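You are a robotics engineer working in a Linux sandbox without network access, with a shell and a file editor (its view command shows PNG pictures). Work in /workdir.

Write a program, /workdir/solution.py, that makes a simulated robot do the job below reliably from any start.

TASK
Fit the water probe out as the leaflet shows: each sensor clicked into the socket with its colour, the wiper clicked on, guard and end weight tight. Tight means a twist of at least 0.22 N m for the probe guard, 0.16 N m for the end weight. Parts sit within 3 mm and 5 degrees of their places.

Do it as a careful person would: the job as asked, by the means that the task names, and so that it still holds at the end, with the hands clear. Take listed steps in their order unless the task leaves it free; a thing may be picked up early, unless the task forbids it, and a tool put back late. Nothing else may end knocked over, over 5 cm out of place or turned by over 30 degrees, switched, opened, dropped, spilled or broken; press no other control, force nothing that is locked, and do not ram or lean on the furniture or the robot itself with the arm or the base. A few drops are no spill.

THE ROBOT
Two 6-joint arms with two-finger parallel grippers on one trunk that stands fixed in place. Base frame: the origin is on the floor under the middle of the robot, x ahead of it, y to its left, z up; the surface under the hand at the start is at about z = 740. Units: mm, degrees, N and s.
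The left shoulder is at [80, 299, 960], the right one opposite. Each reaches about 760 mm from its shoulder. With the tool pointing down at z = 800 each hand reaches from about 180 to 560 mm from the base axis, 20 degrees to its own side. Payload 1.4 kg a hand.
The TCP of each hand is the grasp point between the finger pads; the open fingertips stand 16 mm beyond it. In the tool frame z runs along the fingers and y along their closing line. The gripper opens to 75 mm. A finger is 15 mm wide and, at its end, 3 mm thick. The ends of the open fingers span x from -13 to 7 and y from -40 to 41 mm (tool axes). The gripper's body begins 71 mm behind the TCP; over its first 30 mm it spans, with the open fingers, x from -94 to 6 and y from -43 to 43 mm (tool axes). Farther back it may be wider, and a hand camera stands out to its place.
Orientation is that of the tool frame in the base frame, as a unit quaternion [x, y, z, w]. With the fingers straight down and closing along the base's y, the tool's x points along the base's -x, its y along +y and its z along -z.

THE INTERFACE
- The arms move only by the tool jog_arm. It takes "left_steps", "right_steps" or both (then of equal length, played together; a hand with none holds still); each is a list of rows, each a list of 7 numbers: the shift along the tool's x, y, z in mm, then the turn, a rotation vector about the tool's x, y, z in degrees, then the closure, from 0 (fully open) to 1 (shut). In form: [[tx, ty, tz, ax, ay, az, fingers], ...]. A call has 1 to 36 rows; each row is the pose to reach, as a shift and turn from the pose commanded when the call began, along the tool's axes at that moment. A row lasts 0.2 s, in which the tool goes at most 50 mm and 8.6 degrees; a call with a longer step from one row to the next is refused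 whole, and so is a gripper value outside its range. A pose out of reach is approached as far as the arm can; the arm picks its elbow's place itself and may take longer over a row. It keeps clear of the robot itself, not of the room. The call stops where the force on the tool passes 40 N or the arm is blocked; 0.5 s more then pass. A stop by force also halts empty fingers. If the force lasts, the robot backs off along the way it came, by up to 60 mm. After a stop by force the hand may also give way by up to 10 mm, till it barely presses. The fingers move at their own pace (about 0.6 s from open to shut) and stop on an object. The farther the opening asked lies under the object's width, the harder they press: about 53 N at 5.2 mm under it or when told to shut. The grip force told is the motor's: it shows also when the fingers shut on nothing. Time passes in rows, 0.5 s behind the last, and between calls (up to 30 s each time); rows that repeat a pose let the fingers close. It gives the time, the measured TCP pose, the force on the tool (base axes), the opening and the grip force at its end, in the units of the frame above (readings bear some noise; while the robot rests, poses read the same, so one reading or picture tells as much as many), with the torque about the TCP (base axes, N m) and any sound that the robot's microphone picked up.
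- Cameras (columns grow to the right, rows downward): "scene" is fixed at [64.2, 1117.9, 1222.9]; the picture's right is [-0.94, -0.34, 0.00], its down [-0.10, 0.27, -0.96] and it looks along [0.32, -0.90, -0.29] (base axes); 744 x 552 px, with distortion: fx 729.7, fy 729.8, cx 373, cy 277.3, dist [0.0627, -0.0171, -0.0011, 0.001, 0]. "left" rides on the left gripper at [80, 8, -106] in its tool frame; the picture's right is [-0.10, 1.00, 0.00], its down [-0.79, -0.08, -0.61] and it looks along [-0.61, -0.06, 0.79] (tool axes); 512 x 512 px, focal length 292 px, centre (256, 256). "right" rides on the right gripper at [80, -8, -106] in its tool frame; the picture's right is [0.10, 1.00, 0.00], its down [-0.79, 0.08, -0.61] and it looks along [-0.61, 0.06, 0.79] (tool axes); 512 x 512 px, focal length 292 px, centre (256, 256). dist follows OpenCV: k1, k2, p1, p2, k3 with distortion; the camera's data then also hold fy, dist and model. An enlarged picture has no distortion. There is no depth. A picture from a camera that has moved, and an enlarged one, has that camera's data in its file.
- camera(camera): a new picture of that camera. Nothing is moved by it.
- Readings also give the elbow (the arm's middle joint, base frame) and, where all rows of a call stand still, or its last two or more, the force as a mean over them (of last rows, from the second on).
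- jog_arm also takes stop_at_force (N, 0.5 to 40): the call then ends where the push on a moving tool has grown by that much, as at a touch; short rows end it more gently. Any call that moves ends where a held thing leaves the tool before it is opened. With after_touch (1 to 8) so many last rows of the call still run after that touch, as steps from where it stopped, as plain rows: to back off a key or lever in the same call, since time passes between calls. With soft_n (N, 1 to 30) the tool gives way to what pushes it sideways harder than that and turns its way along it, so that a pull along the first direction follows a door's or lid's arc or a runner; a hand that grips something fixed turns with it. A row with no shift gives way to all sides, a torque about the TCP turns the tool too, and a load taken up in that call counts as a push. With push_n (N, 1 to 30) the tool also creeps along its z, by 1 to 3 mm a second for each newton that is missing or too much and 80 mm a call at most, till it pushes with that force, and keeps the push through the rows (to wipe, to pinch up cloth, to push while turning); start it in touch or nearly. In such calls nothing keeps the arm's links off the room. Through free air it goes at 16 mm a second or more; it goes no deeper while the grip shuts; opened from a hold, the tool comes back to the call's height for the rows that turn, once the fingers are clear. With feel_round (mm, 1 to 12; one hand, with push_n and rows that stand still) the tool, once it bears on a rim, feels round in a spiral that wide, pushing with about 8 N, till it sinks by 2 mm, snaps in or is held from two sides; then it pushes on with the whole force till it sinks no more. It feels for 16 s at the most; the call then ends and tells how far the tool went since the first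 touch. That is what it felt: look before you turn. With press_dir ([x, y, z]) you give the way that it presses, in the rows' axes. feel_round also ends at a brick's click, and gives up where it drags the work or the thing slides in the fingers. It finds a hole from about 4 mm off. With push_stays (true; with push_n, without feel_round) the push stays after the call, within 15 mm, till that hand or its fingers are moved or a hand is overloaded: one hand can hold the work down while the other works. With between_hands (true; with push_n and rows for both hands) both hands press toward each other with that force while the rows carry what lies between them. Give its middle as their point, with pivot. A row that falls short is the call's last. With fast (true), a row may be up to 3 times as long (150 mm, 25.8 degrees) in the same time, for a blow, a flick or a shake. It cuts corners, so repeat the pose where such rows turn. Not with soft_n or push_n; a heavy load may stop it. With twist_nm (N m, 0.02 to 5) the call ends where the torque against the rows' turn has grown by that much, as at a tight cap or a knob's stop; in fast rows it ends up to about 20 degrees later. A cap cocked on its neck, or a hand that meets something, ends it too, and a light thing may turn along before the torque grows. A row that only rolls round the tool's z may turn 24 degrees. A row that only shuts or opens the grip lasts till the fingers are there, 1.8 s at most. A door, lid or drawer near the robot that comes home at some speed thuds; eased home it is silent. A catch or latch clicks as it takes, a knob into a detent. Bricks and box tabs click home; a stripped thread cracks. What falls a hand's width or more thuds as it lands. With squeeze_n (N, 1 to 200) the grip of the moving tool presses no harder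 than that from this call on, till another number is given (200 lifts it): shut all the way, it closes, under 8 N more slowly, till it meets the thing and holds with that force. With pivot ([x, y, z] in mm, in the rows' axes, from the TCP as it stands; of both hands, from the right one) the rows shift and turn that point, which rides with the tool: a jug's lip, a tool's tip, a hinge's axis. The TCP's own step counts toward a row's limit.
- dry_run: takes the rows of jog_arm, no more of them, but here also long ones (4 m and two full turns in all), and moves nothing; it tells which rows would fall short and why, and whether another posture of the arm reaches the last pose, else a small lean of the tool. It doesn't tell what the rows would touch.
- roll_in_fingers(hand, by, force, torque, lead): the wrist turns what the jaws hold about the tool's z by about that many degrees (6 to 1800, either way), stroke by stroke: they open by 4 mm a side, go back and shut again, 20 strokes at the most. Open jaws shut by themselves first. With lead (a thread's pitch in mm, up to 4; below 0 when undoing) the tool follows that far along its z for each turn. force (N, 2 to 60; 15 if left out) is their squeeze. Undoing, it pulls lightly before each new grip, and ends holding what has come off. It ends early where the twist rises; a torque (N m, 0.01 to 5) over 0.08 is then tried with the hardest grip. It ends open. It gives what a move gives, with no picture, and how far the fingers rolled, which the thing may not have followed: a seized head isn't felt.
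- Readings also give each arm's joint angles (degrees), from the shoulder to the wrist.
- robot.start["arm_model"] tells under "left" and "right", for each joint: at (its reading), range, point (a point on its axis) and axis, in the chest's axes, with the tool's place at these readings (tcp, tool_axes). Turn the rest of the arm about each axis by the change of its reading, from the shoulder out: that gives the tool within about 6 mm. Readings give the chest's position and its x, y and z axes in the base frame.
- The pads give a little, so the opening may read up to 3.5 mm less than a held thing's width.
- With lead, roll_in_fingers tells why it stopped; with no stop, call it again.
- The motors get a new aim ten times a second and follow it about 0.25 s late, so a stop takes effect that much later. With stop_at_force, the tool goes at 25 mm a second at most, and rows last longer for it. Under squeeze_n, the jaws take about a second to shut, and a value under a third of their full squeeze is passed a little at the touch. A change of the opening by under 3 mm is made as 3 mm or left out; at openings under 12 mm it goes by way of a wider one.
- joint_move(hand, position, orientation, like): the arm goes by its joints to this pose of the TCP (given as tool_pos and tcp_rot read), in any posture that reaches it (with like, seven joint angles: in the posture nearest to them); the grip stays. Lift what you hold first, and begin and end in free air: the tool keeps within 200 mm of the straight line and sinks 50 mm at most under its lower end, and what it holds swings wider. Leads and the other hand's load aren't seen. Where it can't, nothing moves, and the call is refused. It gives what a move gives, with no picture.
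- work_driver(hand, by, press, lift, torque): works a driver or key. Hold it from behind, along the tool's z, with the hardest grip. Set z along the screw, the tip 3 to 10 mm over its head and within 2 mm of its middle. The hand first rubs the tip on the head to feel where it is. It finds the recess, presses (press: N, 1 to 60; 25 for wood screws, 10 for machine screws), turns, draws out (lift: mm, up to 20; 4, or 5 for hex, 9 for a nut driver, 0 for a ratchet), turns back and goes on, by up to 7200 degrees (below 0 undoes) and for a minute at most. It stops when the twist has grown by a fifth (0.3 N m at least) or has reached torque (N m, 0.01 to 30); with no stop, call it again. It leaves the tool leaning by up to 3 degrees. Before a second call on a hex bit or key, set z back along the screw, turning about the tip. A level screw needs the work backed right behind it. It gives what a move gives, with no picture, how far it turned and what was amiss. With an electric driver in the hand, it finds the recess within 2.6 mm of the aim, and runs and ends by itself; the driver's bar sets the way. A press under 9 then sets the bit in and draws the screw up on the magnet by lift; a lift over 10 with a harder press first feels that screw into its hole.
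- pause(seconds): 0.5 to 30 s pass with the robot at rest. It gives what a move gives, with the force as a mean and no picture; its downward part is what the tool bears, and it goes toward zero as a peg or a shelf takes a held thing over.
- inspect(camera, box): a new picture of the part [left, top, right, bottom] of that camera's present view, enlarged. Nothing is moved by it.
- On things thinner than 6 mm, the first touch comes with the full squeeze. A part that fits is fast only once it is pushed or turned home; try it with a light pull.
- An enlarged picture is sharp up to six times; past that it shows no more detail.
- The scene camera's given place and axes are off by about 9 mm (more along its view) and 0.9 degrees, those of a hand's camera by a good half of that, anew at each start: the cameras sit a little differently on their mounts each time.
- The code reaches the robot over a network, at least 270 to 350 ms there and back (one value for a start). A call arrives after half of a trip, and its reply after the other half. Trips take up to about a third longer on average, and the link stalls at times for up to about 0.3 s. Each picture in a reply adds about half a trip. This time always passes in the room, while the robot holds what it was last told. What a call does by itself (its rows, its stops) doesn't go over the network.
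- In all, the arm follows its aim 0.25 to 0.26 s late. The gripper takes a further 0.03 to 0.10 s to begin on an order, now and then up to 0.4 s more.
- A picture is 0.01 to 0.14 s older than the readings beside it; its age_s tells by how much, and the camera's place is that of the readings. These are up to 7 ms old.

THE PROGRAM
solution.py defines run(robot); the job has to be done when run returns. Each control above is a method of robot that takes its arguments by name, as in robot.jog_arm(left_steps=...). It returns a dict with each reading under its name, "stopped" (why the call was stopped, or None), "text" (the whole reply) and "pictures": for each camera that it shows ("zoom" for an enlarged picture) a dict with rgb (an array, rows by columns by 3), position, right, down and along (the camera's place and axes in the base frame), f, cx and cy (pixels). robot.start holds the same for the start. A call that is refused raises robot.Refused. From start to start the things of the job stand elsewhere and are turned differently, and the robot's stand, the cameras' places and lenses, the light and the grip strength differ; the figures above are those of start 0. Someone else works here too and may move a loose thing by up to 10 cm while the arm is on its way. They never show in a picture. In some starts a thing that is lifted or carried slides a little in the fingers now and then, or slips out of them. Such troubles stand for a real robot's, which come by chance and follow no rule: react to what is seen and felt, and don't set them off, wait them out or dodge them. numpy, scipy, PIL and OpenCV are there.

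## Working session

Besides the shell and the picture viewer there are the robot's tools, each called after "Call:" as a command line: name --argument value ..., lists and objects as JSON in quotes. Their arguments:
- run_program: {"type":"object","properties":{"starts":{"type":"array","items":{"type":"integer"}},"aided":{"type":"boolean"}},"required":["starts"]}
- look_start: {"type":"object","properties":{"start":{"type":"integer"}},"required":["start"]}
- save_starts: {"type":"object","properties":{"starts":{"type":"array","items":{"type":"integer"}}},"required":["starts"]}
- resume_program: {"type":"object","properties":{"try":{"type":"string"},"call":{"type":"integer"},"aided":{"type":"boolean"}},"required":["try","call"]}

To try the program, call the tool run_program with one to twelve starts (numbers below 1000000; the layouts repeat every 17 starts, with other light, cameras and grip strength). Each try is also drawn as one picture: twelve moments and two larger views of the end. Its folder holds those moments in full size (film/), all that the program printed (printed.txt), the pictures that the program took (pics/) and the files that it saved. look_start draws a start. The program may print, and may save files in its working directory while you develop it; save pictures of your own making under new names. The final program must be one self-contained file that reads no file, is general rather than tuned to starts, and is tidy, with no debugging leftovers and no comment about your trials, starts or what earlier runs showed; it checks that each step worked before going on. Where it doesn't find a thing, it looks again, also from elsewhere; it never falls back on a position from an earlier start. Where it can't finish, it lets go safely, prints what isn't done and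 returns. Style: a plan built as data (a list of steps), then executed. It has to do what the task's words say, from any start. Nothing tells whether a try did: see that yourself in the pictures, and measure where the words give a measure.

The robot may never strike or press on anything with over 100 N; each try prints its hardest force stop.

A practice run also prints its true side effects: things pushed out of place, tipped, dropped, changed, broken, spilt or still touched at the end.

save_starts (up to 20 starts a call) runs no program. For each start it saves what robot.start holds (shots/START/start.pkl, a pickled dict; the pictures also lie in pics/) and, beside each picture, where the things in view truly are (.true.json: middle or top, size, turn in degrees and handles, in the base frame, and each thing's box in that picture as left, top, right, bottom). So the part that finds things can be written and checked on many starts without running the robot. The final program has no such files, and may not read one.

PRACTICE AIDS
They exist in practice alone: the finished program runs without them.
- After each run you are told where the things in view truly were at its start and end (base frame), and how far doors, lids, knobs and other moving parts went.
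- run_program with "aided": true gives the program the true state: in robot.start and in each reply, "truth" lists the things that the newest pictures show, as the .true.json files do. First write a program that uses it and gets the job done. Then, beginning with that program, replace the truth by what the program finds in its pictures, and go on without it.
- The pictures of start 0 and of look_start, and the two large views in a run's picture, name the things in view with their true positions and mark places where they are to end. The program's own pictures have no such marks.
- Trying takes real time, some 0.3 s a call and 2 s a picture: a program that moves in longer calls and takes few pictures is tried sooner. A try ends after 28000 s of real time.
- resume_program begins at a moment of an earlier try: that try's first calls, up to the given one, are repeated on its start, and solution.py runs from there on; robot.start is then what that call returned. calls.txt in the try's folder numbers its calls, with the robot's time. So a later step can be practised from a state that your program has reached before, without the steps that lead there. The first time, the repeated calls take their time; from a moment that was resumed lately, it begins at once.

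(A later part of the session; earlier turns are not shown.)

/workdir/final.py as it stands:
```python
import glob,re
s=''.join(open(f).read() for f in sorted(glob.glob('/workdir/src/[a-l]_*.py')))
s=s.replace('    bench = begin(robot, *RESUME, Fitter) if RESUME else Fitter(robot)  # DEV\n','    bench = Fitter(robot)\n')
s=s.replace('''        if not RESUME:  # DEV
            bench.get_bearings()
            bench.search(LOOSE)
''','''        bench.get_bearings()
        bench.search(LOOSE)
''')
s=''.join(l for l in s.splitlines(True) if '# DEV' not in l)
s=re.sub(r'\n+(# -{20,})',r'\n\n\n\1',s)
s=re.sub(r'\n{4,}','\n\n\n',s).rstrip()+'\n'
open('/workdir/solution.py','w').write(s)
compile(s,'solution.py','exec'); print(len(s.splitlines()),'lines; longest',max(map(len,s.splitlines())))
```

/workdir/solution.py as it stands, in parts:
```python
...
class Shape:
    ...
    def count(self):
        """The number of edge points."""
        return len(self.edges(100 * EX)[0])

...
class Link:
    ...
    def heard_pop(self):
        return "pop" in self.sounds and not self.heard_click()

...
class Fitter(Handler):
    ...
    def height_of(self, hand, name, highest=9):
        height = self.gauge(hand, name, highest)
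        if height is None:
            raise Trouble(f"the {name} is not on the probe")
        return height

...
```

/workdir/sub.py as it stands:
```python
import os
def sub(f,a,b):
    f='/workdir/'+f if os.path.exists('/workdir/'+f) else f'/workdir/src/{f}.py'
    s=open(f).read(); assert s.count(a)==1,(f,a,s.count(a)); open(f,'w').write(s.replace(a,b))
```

```bash
cd /workdir && cat src/e_arm.py src/g_kit.py; ls; ls runs 2>/dev/null | tail -5
```

```text
# ------------------------------------------------------------------ arms

UPPER_ARM, FOREARM, WRIST_LINK = 264.0, 252.2, 74.0
WRIST_IN_TOOL = vec(-44, 0, -166)
STIFFNESS = vec(6, 6.9, 6, 0.35, 0.25, 0.16)
OFFSET_SPREAD = vec(0.3, 0.8, 1, 2.5, 2.5, 2.5, 10, 10)


def arm_base(side):
    return vec(60, 300 * side, 960)


def arm_posture(side, tools, offsets=np.zeros(6)):
    """For each tool pose, how many degrees the joints keep from their limits (below 0: out of reach),
    and the places of shoulder, elbow, wrist pitch joint and wrist."""
    def dot(a, b):
        return (a * b).sum(1)

    tools = np.reshape(tools, (-1, 4, 4))
    wrist, fingers = tools[:, :3, :3] @ WRIST_IN_TOOL + tools[:, :3, 3], tools[:, :3, 2]
    out = (wrist - arm_base(side)) * (1, 1, 0)
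    out /= np.linalg.norm(out, axis=1, keepdims=True)
    across = np.cross(UP, out)
    yaw = np.arcsin(dot(fingers, across).clip(-0.9999, 0.9999))
    link = (fingers - np.sin(yaw)[:, None] * across) / np.cos(yaw)[:, None]
    level_x = np.cross(across, link)
    roll = np.arctan2(dot(np.cross(level_x, tools[:, :3, 0]), fingers), dot(level_x, tools[:, :3, 0]))
    shoulder, joint = arm_base(side) + 20 * out, wrist - WRIST_LINK * link
    span, rise = dot(joint - shoulder, out), (joint - shoulder)[:, 2]
    cosine = (span ** 2 + rise ** 2 - UPPER_ARM ** 2 - FOREARM ** 2) / (2 * UPPER_ARM * FOREARM)
    bend = np.arccos(cosine.clip(-1, 1))
    lean = np.arctan2(span, rise) - np.arctan2(FOREARM * np.sin(bend), UPPER_ARM + FOREARM * np.cos(bend))
    elbow = shoulder + UPPER_ARM * (out * np.sin(lean)[:, None] + UP * np.cos(lean)[:, None])
    pitch = np.arctan2(dot(link, out), link[:, 2]) - lean - bend
    azimuth, lean, bend, pitch, yaw, roll = np.degrees([np.arctan2(out[:, 1], out[:, 0]), lean, bend, pitch, yaw, roll])
    spare = np.array([120 - abs(azimuth), lean + 45, np.minimum(bend - 12, 157 - bend),
                      88 - abs(wrap(pitch - 13.76)), 80 - abs(yaw), 118 - abs(roll)]) - abs(offsets[:6, None])
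    return np.minimum(spare.min(0), 1000 * (1 - cosine) - 12), (shoulder, elbow, joint, wrist)


def joint_lines(side, tool):
    """A point on each joint's axis, and the axes, from the shoulder out."""
    shoulder, elbow, joint, wrist = (place[0] for place in arm_posture(side, tool)[1])
    across = unit(np.cross(UP, shoulder - arm_base(side)))
    return (np.array([arm_base(side), shoulder, elbow, joint, wrist, wrist]),
            np.array([UP, across, across, across, np.cross(unit(wrist - joint), across), tool[:3, 2]]))


def jacobian(side, tool, point):
    """How a point that rides with the tool shifts (mm) and turns (degrees) for a degree of each joint."""
    places, axes = joint_lines(side, tool)
    return np.hstack([np.radians(np.cross(axes, point - places)), axes]).T


def give(side, tool, force):
    """How the command has to lead the tool (shift and turn) for the soft joints to push with this force."""
    moves = jacobian(side, tool, tool[:3, 3])
    return moves @ (np.degrees(moves[:3].T @ force) / 1000 / STIFFNESS)


class Trouble(Exception):
    """A step did not work out."""


class Hand:
    """One arm with its gripper and camera. offsets are what the joints and the base's x and y truly have more
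    than they read; mount corrects the camera's place on the fingers; aim is the commanded pose; load names what the
    fingers hold, origin is where it stood, held its pose in the tool frame, taken what that was at first, and width
    the opening that it left them."""

    def __init__(self, link, name):
        self.link, self.name, self.side = link, name, 1 if name == "left" else -1
        self.closure, self.mount, self.offsets = 0.0, np.eye(4), np.zeros(8)
        self.aim, self.sightings = self.tool, []
        self.load, self.grip, self.width = None, None, 0
        self.origin = self.held = self.taken = None

    def read(self, key):
        return self.link.reading[f"{self.name}_{key}"]

    @property
    def tool_as_read(self):
        return pose(self.read("tool_pos"), Rotation.from_quat(self.read("tcp_rot")).as_matrix())

    @property
    def tool(self):
        return self.truly(self.tool_as_read)

    def truly(self, tool):
        for place, axis, offset in reversed([*zip(*joint_lines(self.side, tool), self.offsets)]):
            tool = turned(tool, offset * axis, place)
        return shifted(tool, (*self.offsets[6:], 0))

    def as_read(self, tool):
        read = tool
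        for _ in range(3):
            read = read @ inv(self.truly(read)) @ tool
        return read

    @property
    def gap(self):
        return self.read("finger_gap")

    @property
    def force(self):
        return vec(*self.read("wrist_force"))

    @property
    def load_pose(self):
        return self.tool @ self.held

    def height_over(self, seat):
        return (inv(seat) @ self.load_pose)[2, 3]

    def off(self, seat):
        """How far the load is beside its seat's axis, at its foot or its middle, and how far above the seat."""
        foot, middle = apply(inv(seat) @ self.load_pose, [(0, 0, 0), KINDS[self.load].middle * UP])
        return max(norm(foot[:2]), norm(middle[:2]) - 2), foot[2]

    def twist_about(self, point):
        """The torque (N m) on the tool about the vertical through the point."""
        return self.read("wrist_torque")[2] + np.cross(self.tool[:3, 3] - point, self.force)[2] / 1000

    def send(self, path, **options):
        """One call through these commanded poses. Returns why it ended short, or None."""
        back = inv(self.as_read(self.aim))
        steps = [back @ self.as_read(goal) for goal in path]
        rows = [[float(x) for x in (*step[:3, 3], *rotvec_of(step), self.closure)] for step in steps]
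        reply = self.link.call("jog_arm", **{f"{self.name}_steps": rows}, **options)
        stopped = reply["stopped"] or ("out of reach" if "out of reach" in reply["text"] else None)
        self.aim = self.tool if stopped else path[-1]
        if self.load and self.gap < 0.6 * self.width:
            name, self.load = self.load, None
            raise Trouble(f"the {name} slipped out of the fingers")
        return stopped

    def move(self, *goals, stride=30, turn=7, rest=0, **options):
        """Takes the command through these poses."""
        path = [step for a, b in zip((self.aim, *goals), goals) for step in line_of(a, b, stride, turn)]
        path += path[-1:] * rest
        for first in range(0, len(path), 36):
            stopped = self.send(path[first:first + 36], **options)
            if stopped:
                return stopped
        return None

    def go(self, *goals, **options):
        """Takes the unloaded tool through these poses, making up for how it trails the command."""
        self.aim = self.tool
        return self.move(*goals, **options)

    def wait_for_rest(self):
        """Waits till the arm has stopped swinging, as it does for a while when it is stretched far out."""
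        for _ in range(6):
            before = self.tool
            self.link.call("pause", seconds=0.5)
            if norm((self.tool - before)[:3, 3]) < 0.3:
                return

    def ease_off(self):
        """Takes the command back to the tool, which then barely presses."""
        self.move(shifted(self.tool, -1.5 * UP), stride=10)

    def set_gap(self, gap, **options):
        self.closure = float(np.clip(1 - gap / 75, 0, 1))
        return self.move(self.aim, rest=1, **options)

    def view(self, around, border=8):
        """A picture from this hand, enlarged to the given points."""
        return self.placed(self.link.zoom(self.name, self.lens(), around, border))

    def wide_view(self):
        """The half of the picture that the fingers leave free, at twice the detail."""
        width, height = (int(x) for x in self.lens().size)
        halves = [self.link.call("inspect", camera=self.name, box=[left, 0, left + width // 2, height // 2])
                  ["pictures"]["zoom"] for left in (0, width // 2)]
        left, right = (half["rgb"].astype(float) for half in halves)
        gain = np.median((left[:, -2:] + 1) / (right[:, :2] + 1), axis=(0, 1))
        return self.placed(View({**halves[0], "rgb": np.hstack([left, right * gain]).clip(0, 255)}))

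    def placed(self, view):
        lens = self.lens()
        view.pose, view.blockers = lens.pose, lens.blockers
        return view

    def lens(self, tool=None):
        """The start picture's camera, put where the camera is now or would be at this tool pose."""
        view, tool = copy.copy(self.link.first_views[self.name]), self.tool if tool is None else tool
        view.pose = tool @ self.mount @ self.link.first_mounts[self.name]
        view.blockers = [Body(finger_shape(round(self.gap)), tool)]
        return view

    def measure_mount(self):
        """Corrects the camera's place by where it sees the fingers. Returns the agreement."""
        view = self.view(apply(self.tool, [(0, y, z) for y in (-48, 48) for z in (-35, 25)]))
        view.blockers = []
        fingers = Body(finger_shape(self.gap), self.tool, slack(8, 0.3))
        score = settle(view, fingers, 16, depths=(-18, -12, -6, 0, 6, 12, 18))
        if score > 0.6:
            self.mount = inv(fingers.pose) @ self.tool @ self.mount
        return score


class Link:
    """The robot's interface, with its latest readings."""

    def __init__(self, robot):
        self.robot, self.reading, self.sounds = robot, robot.start, ""
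        self.first_views = {name: View(picture) for name, picture in robot.start["pictures"].items()}
        self.hands = [Hand(self, name) for name in ("left", "right")]
        self.first_mounts = {hand.name: inv(hand.tool) @ self.first_views[hand.name].pose for hand in self.hands}

    def call(self, control, **arguments):
        reply = getattr(self.robot, control)(**arguments)
        if "left_tool_pos" in reply:
            self.reading = reply
            self.sounds += str(reply.get("heard", ""))
        return reply

    def heard_click(self):
        """Whether a catch was heard to take, and not to pop open since."""
        return any(sound in self.sounds.rpartition("pop")[2] for sound in ("snap", "click"))

    def heard_pop(self):
        return "pop" in self.sounds and not self.heard_click()

    def reconcile(self, hand, seen):
        """Takes one more sighting of the fixed, upright probe and finds the joint offsets that make all
        sightings agree. Returns the probe's pose."""
        hand.sightings.append((hand.tool_as_read, inv(hand.tool) @ seen))
        probe = upright((*seen[:2, 3], TABLE + PROBE_HEIGHT), azimuth_of(seen[:3, 0]))
        for _ in range(3):
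            rows, errors = [], []
            for k, one in enumerate(self.hands):
                for read, relative in one.sightings:
                    at, row = one.truly(read) @ relative, np.zeros((6, 19))
                    row[:, 8 * k:8 * k + 8] = np.hstack([jacobian(one.side, one.truly(read), at[:3, 3]), np.eye(6, 2)])
                    row[[0, 1, 5], [16, 17, 18]] = -1
                    weight = np.repeat([1, 4], 3) / (0.5 + norm(relative[:3, 3]) / 200)
                    rows.append(weight[:, None] * row)
                    errors.append(weight * np.r_[at[:3, 3] - probe[:3, 3], rotvec_of(at @ inv(probe))])
                rows.append(np.eye(19)[8 * k:8 * k + 8] / OFFSET_SPREAD[:, None])
                errors.append(one.offsets / OFFSET_SPREAD)
            change = np.linalg.lstsq(np.vstack(rows), -np.concatenate(errors), rcond=None)[0]
            probe = nudged(probe, vec(change[16], change[17], 0, 0, 0, change[18]))
            for k, one in enumerate(self.hands):
                one.offsets = one.offsets + change[8 * k:8 * k + 8]
        for one in self.hands:
            one.aim = one.tool
        return probe

    def zoom(self, camera, lens, around, border):
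        pixels = lens.project(around).reshape(-1, 2)
        low, high = (np.clip(end, 0, lens.size) for end in (pixels.min(0) - border, pixels.max(0) + border))
        half = lens.size / 2 * np.clip(((high - low) / lens.size).max(), 1 / 6, 1)
        middle = np.clip((low + high) / 2, half, lens.size - half)
        window = [int(round(x)) for x in (*(middle - half), *(middle + half))]
        return View(self.call("inspect", camera=camera, box=window)["pictures"]["zoom"])



# ------------------------------------------------------------------ the things and how they are handled

LEAFLET, HOLDER, PROBE = "leaflet", "sensor holder", "probe"
RING, SHAFT, BRUSH, GUARD, WEIGHT = "bumper ring", "wiper shaft", "wiper brush", "probe guard", "end weight"
SENSORS = [f"{colour} sensor" for colour in COLOURS]
RODS = [*SENSORS, SHAFT]
PARTS = [RING, *RODS, BRUSH, GUARD, WEIGHT]
LOOSE = [HOLDER, *PARTS, LEAFLET]
HOLE_DEPTH = 22


def standing(azimuths=(0,), height=0):
    return [upright(UP * (TABLE + height), azimuth) for azimuth in azimuths]


def lying(height, length, step, span=180):
    return [pointing(UP * (TABLE + height) - length / 2 * heading(azimuth), heading(azimuth))
            for azimuth in range(0, span, step)]


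def upside_down(height):
    return [pose(UP * (TABLE + height), rotation(180 * EX))]


def leaning(at):
    """The poses into which a rod can lean that stands upright at this pose in a hole of the holder."""
    return [turned(at, lean * heading(azimuth), along(at, HOLE_DEPTH))
            for lean, step in ((5.5, 90), (11, 45)) for azimuth in range(0, 360, step)]


class Grip:
    """A way to hold a part: its point at this height, over the spot (x, y), lies between the pads, depth beyond
    the TCP. The fingers are raised by pitch from pointing down its axis. cost ranks the grips."""

    def __init__(self, height, pitch, opening, depth=11.5, azimuth=0, spot=(0, 0), cost=0):
        self.tool = pitched(vec(*spot, height), azimuth, pitch) @ pose((-1, 0, -depth))
        self.opening, self.cost = opening, cost


class Kind:
    """A kind of thing. rests are its poses on the table, stowed those in the holder and spilt those after a fall;
    a search tries them every grain (mm), by the outline of its cue."""

    def __init__(self, shape, rests, grain, cue=None, stowed=(), spilt=()):
        self.shape, self.grain, self.cue = shape, grain, cue
        self.rests, self.stowed, self.spilt = rests, stowed, list(spilt)
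        self.middle = (shape.skin().min(0) + shape.skin().max(0)) / 2


class Part(Kind):
    """A thing to be fitted. seat is its place on the probe. On its way down it enters something narrow at each of
    the gates, below blind it hides the probe from the camera, it is let down to rest without force, and the fingers
    leave it at let_go (all in mm above the seat).
    It can be fitted with any of its grips, and carried with those of carries too. A round part may be
    held and seated at any turn about its axis. skews are the turns in which it may come to sit askew."""

    def __init__(self, *kind, seat, gates, rest, grips, carries=(), let_go=0, blind=0, squeeze=200, is_round=True,
                 skews=()):
        super().__init__(*kind)
        self.seat, self.gates, self.rest, self.let_go, self.blind = seat, gates, rest, let_go, blind
        self.grips, self.carries, self.squeeze, self.is_round = grips, [*grips, *carries], squeeze, is_round
        self.skews = [vec(0, 0, 0), *skews]
        self.spins = [upright((0, 0, 0), spin) for spin in (range(0, 360, 5) if is_round else [0])]


class Screw(Part):
    """A part that is screwed home with one of its wrenches (grips) till the twist (N m) is reached."""

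    def __init__(self, *kind, twist, wrenches, **part):
        super().__init__(*kind, **part)
        self.twist, self.wrenches = twist, wrenches


def rod(shape, length, cue, socket, height, gates):
    """A sensor or the wiper shaft. The shallow grips take it from the table."""
    deep = [Grip(height, pitch, 25, 8, cost=abs(pitch - 48) / 3) for pitch in (48, 40, 58)]
    shallow = [Grip(height - 7, pitch, 25, depth, cost=pitch / 6) for pitch, depth in ((50, 17), (60, 15.6))]
    across = [Grip(place, way * (90 + lean), 21, 11.7 + abs(lean) / 8, cost=abs(place - length / 2) / 4)
              for place in (length / 2, 19, length - 15) for way in (-1, 1) for lean in (0, -20, 20, -40, 40)]
    spilt = [] if cue is None else lying(6, length, 10) + standing(height=-0.8)
    return Part(shape, [], 4, cue, standing(height=4), spilt, seat=pose((*socket, -12)), gates=gates, rest=1,
                grips=deep + shallow, carries=across)


KINDS = {
    PROBE: Kind(probe_shape(False), standing(height=PROBE_HEIGHT), 8, CUES["blue"]),
    LEAFLET: Kind(leaflet_shape(), standing(range(-140, -20, 4)), 10),
    HOLDER: Kind(holder_shape(), standing(range(0, 180, 8)), 9, DARK),
    RING: Part(ring_shape(), standing(), 5, CUES["orange"], seat=pose((0, 0, -25)), gates=[25], rest=21, let_go=22,
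               squeeze=25, skews=[tilt * heading(azimuth) for tilt, step in ((6.5, 45), (14, 24))
                                  for azimuth in range(0, 360, step)],
               grips=[Grip(11.9, pitch, 22, spot=(0, side * 27.6), cost=abs(pitch - 45) / 1.5)
                      for pitch in (45, 50, 54, 35) for side in (-1, 1)]),
    **{name: rod(sensor_shape(colour), 78, CUES[colour], SOCKETS[colour], 66, [12])
       for name, colour in zip(SENSORS, COLOURS)},
    SHAFT: rod(shaft_shape(), 102, None, (0, 0), 90, [78, 12]),
    BRUSH: Part(brush_shape(), [], 3, None, standing(range(0, 360, 15), 26), seat=upright((0, 0, 67.3), 180),
                gates=[7.8], rest=1, is_round=False, skews=[-8 * UP, 8 * UP],
                grips=[Grip(23, pitch, 34, 11, azimuth, cost=10 * (azimuth != 180))
                       for pitch in (48, 58) for azimuth in (0, -14, 14, 180)]
                + [Grip(23, pitch, 46, 11, azimuth, spot=(7, 0), cost=3)
                   for pitch in (48, 58) for azimuth in (-90, 90)]),
    GUARD: Screw(guard_shape(), lying(29, 132, 12) + standing(), 8, DARK, seat=pose((0, 0, -14)), gates=[110, 80, 14],
                 rest=6, blind=40, twist=0.22, wrenches=[Grip(15, 80, 75, 4), Grip(15, 75, 75, 5, cost=2)],
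                 grips=[Grip(15, pitch, 75, depth, cost=abs(pitch - 80) / 4 + depth / 2 - 2)
                        for pitch in (60, 70, 80, 90, 100) for depth in (4, 9)],
                 carries=[Grip(height, pitch, 75, depth, cost=depth / 2) for height in (13, 114) for depth in (4, 11)
                          for pitch in (-130, -110, -90, -75, -67, -58, -45, 50, 70, 90, 110, 130)]),
    WEIGHT: Screw(weight_shape(), standing(), 4, None, (), upside_down(20.9) + lying(27.85, 21, 20, 360),
                  seat=pose((0, 0, 110)), gates=[8], rest=6, twist=0.16,
                  wrenches=[Grip(19, 70, 75, 8), Grip(19, 80, 75, 8, cost=1), Grip(19, 60, 75, 9, cost=2)],
                  grips=[Grip(17, pitch, 75, cost=abs(pitch - 47) / 3) for pitch in (47, 52, 40, 60, 70)],
                  carries=[Grip(17, pitch, 75) for pitch in (30, 15, 0)]
                  + [Grip(10, -pitch, 75) for pitch in (90, 110, 130, 136)]),
}
TAMPS = [Grip(21, pitch, 54, 16) for pitch in (35, 45, 55)]
__pycache__
cal_brush.py
cal_fing.py
cal_guard.py
cal_guard2.py
cal_guard3.py
cal_guard4.py
cal_guard5.py
cal_holder.py
cal_plug.py
cal_probe.py
cal_w.py
calib.py
dev.py
devhooks.py
exp0.py
exp1.py
exp10.py
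exp11.py
exp12.py
exp13.py
exp14.py
exp15.py
exp16.py
exp17.py
exp18.py
exp19.py
exp2.py
exp20.py
exp21.py
exp22.py
exp23.py
exp24.py
exp25.py
exp26.py
exp27.py
exp3.py
exp30.py
exp31.py
exp32.py
exp4.py
exp5.py
exp6.py
exp7.py
exp8.py
exp9.py
exp_base.py
expb.py
expc.py
expdrop.py
expring.py
final.py
final_v1.py
final_v2.py
final_v3.py
final_v4.py
final_v5.py
fix1.py
fix2.py
lib0.py
lint.py
mk.sh
mont.py
pics
runs
sh.sh
shots
solution.py
src
src_bak10
src_bak11
src_bak12
src_bak13
src_bak14
src_bak3
src_bak6
src_bak7
src_bak8
src_bak9
st_click.py
st_cum.py
st_gload.py
st_lag.py
st_load2.py
st_press.py
st_ring.py
st_slack.py
start0
sub.py
sy.sh
t_b252.py
t_ck.py
t_det.py
t_det2.py
t_g.py
t_g320.py
t_gauge.py
t_kin.py
t_kin2.py
t_plan.py
t_r78.py
t_ring.py
t_ringg.py
t_rod.py
t_search.py
t_sl.py
t_sl2.py
t_sl3.py
t_sock.py
t_sp.py
t_spin.py
t_spin2.py
t_spin3.py
t_spin4.py
t_stiff.py
t_sw.py
t_sw2.py
t_sw3.py
t_sw4.py
t_sweep.py
t_tamp.py
t_w.py
t_w208.py
t_w57.py
t_w75.py
t_wb.py
t_wb2.py
t_wb3.py
t_wc.py
t_wg.py
t_wg2.py
t_wg3.py
t_wg4.py
t_wg5.py
t_wide.py
t_wscan.py
t_wscan2.py
t_wset.py
tidy1.py
tidy2.py
tmp
verdict.py
087_start318
087_start320
087_start321
087_start322
088_start320
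```

```bash
cd /workdir && grep -n "def __init__" -A12 src/h_look.py | head -40; grep -n "failed" src/*.py; cat devhooks.py | head -80
```

```text
50:    def __init__(self, robot):
51-        self.link, self.room = Link(robot), Room({"trunk": Body(trunk_shape(), pose())})
52-        self.hands, self.things, self.fitted, self.failed = self.link.hands, self.room.things, [], []
53-
54-    def miss(self, name):
55-        """Takes the thing off the list of what stands where. Returns its last pose."""
56-        return self.things.pop(name).pose
57-
58-    def seat_of(self, name):
59-        return self.things[PROBE].pose @ KINDS[name].seat
60-
61-    def is_on_seat(self, name, highest):
62-        if name not in self.things:
src/h_look.py:52:        self.hands, self.things, self.fitted, self.failed = self.link.hands, self.room.things, [], []
src/i_plan.py:22:def best_of(choices, failed=()):
src/i_plan.py:23:    """The most comfortable choice. A hand and grip count less for each time that they are listed as failed."""
src/i_plan.py:25:               key=lambda choice: choice.ease * 0.6 ** failed.count((choice.hand, choice.grip)))
src/j_handle.py:172:            choice = best_of(picks(self.room, self.hands, name, at, seatings), self.failed)
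src/j_handle.py:175:                choice = best_of(itertools.islice(ways, 40), self.failed) or choice
src/j_handle.py:183:                    self.failed.append((choice.hand, choice.grip))
src/k_fit.py:268:            self.failed.append((hand, hand.grip))
src/k_fit.py:360:                self.failed += [(hand, hand.grip)] * afresh

# ---- development hooks (not part of the final program)
import pickle, os, sys, time as _time, traceback
np.set_printoptions(precision=2,suppress=True,linewidth=220)
_say=open('say.txt','a',buffering=1); LOG=[]; CALLS=[]; _N=[0]; _LAST={}
def say(*a): print(f'[{_N[0]}]',*a,file=_say)
_call0=Link.call
def _call(self,control,**arguments):
    try: r=_call0(self,control,**arguments)
    except Exception as e:
        say('REFUSED',control,e); raise
    _N[0]+=1
    CALLS.append(dict(n=_N[0],control=control,args=arguments,reply={k:v for k,v in r.items() if k not in('pictures','arm_model')},aims=[x.as_read(x.aim) for x in self.hands]))
    if 'truth' in r: _LAST['truth']={t['name']:t for t in r['truth']}
    if control in('jog_arm','pause','joint_move','roll_in_fingers'):
        h=[x for x in self.hands if x.name+'_steps' in arguments or arguments.get('hand')==x.name]
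        extra=[l for l in r['text'].split('\n') if not l.startswith(('left_','right_','chest','t:','left joints','right joints'))]
        for x in h[:2] or self.hands[:1]:
            rows=arguments.get(x.name+'_steps'); e=''
            if rows:
                g=x.truly(x.as_read(x.aim)@pose(rows[-1][:3],rotation(rows[-1][3:6]))); e=f"n{len(rows)} err {x.tool[:3,3]-g[:3,3]} {rotvec_of(x.tool@inv(g))}"
            say(f"  {x.name[0]} t{r['t']} {x.tool[:3,3]} {e} F{r[x.name+'_wrist_force']} T{r[x.name+'_wrist_torque']} gap {x.gap}/{r[x.name+'_finger_force']}",{k:(np.round(v,2).tolist()) for k,v in arguments.items() if not k.endswith('_steps') and k!='hand'} or '',' | '.join(extra))
    return r
Link.call=_call
def dump(tag,view,bodies=(),g=0.7):
    im=(255*(view.rgb/255.)**g).astype(np.uint8)
    cols=[(255,0,255),(0,255,255),(255,255,0),(255,128,0),(0,255,0),(255,255,255),(255,0,0)]
    for k,b in enumerate(bodies):
        for p in view.outline(b,bodies)[1]: cv2.circle(im,(int(p[0]*8+.5),int(p[1]*8+.5)),5,cols[k%7],-1,cv2.LINE_AA,3)
    cv2.putText(im,f'{_N[0]} {tag}',(4,16),0,0.5,(255,255,0),1)
    os.makedirs('dbg',exist_ok=True); cv2.imwrite(f'dbg/{_N[0]:04d}_{tag}.jpg',im[...,::-1],[1,88])
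def keep(tag,view,**kw):
    LOG.append(dict(tag=tag,n=_N[0],rgb=view.rgb,pose=view.pose.copy(),f=view.f,centre=view.centre,**kw))
def save_log(): pickle.dump(LOG,open('log.pkl','wb')); pickle.dump(CALLS,open('calls.pkl','wb'))
class _P(pickle.Pickler):
    def persistent_id(self,o):
        if o is _LAST.get('robot'): return 'robot'
        if (isinstance(o,type) or type(o).__name__=='function') and globals().get(o.__name__) is o: return 'g:'+o.__name__
class _U(pickle.Unpickler):
    def persistent_load(self,p): return _LAST['robot'] if p=='robot' else globals()[p[2:]]
def checkpoint(robot,obj,tag=''):
    _LAST['robot']=robot; os.makedirs('ck',exist_ok=True)
    _P(open(f'ck/{_N[0]}.pkl','wb')).dump(obj); say('CHECKPOINT',_N[0],tag)
def restore(robot,run,n):
    _LAST['robot']=robot; _N[0]=n
    return _U(open(f'/workdir/runs/{run}/ck/{n}.pkl','rb')).load()

TN={'bumper ring':'bumper ring','green sensor':'green oxygen sensor','blue sensor':'blue acidity sensor','yellow sensor':'yellow turbidity sensor','red sensor':'red conductivity sensor','wiper shaft':'wiper shaft','wiper brush':'wiper brush','probe guard':'probe guard','end weight':'end weight','sensor holder':'sensor holder','leaflet':'probe leaflet'}
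def from_truth(T):
    out={}
    for n,tn in TN.items():
        if tn not in T: continue
        t=T[tn]; c=vec(*t['centre'])
        if n==GUARD and t['tilt']>45: at=pointing(c-66*heading(t['yaw']),heading(t['yaw']))
        else: at=upright((c[0],c[1],t['foot_top_z'][0]),t['yaw'])
        out[n]=Body(KINDS[n].shape,at)
    return out

def note(tag,view,bodies,hand,name,*a,**kw):
    say(tag,name,*a); dump(tag+'_'+str(name).split()[-1 if name not in SENSORS else 0],view,bodies)
    ok,j=cv2.imencode('.jpg',view.rgb[...,::-1],[1,95])
    LOG.append(dict(tag=tag,n=_N[0],jpg=j,pose=view.pose.copy(),f=view.f,centre=view.centre,name=name,hand=hand.name,tool=hand.tool,gap=hand.gap,poses=[b.pose.copy() for b in bodies],T=_LAST.get('truth'),score=a[0],**kw))
def rel(h,P):
    r=inv(P)@h.tool@h.held; return np.r_[r[:3,3],np.degrees(r[:2,2])].round(1)
def true_rel(n):
    t=_LAST.get('truth',{}).get(TN[n]); return t and ('T',*map(int,t['centre'][:2]),int(t['foot_top_z'][0]),int(t['yaw']),t['tilt'])
```

```bash
cd /workdir && cp -r src src_bak15 && sed -n 44,53p src/h_look.py && python3 - <<'E'
from sub import sub
sub('k_fit','''    """Brings parts to the probe and makes them fast. seat_seen is where the last gauging saw the part's seat."""

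    seat_seen = None
''','''    """Brings parts to the probe and makes them fast. seat_seen is where the last gauging saw the part's seat;
    silent lists a part for each time that it held without a click, but stood too high."""

    def __init__(self, robot):
        super().__init__(robot)
        self.seat_seen, self.silent = None, []
''')
sub('k_fit','''        """Sets the part into its socket and presses till it is heard to click or resists a pull.
        A rod that does neither is left standing there, to be gripped anew."""
''','''        """Sets the part into its socket and presses till it is heard to click, or resists a pull and sits flush,
        which a jammed one does not. A rod that does neither is left standing there, to be gripped anew."""
''')
sub('k_fit','''                if self.height_of(hand, name) < (2 if clicked else 0.9) and not self.link.heard_pop():
                    return
                break
''','''                flush = 2 if clicked else min(0.5 + 0.15 * self.silent.count(name), 0.8)
                if self.height_of(hand, name) < flush and not self.link.heard_pop():
                    return
                self.silent += [name] * (not clicked)
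                self.failed.append((hand, hand.grip))
                break
''')
E
python3 final.py && python3 lint.py && cp solution.py final_v6.py && diff final_v5.py final_v6.py
```

```text
            for _, at in itertools.islice(scan(view, shape, rests, along(plug, 6), 0, 1.2), 1)]


class Bench:
    """The two hands and what they know of the bench."""

    def __init__(self, robot):
        self.link, self.room = Link(robot), Room({"trunk": Body(trunk_shape(), pose())})
        self.hands, self.things, self.fitted, self.failed = self.link.hands, self.room.things, [], []

2176 lines; longest 120
unused def run
1771c1771,1772
<     """Brings parts to the probe and makes them fast. seat_seen is where the last gauging saw the part's seat."""
---
>     """Brings parts to the probe and makes them fast. seat_seen is where the last gauging saw the part's seat;
>     silent lists a part for each time that it held without a click, but stood too high."""
1773c1774,1776
<     seat_seen = None
---
>     def __init__(self, robot):
>         super().__init__(robot)
>         self.seat_seen, self.silent = None, []
2002,2003c2005,2006
<         """Sets the part into its socket and presses till it is heard to click or resists a pull.
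<         A rod that does neither is left standing there, to be gripped anew."""
---
>         """Sets the part into its socket and presses till it is heard to click, or resists a pull and sits flush,
>         which a jammed one does not. A rod that does neither is left standing there, to be gripped anew."""
2015c2018,2019
<                 if self.height_of(hand, name) < (2 if clicked else 0.9) and not self.link.heard_pop():
---
>                 flush = 2 if clicked else min(0.5 + 0.15 * self.silent.count(name), 0.8)
>                 if self.height_of(hand, name) < flush and not self.link.heard_pop():
2016a2021,2022
>                 self.silent += [name] * (not clicked)
>                 self.failed.append((hand, hand.grip))
```

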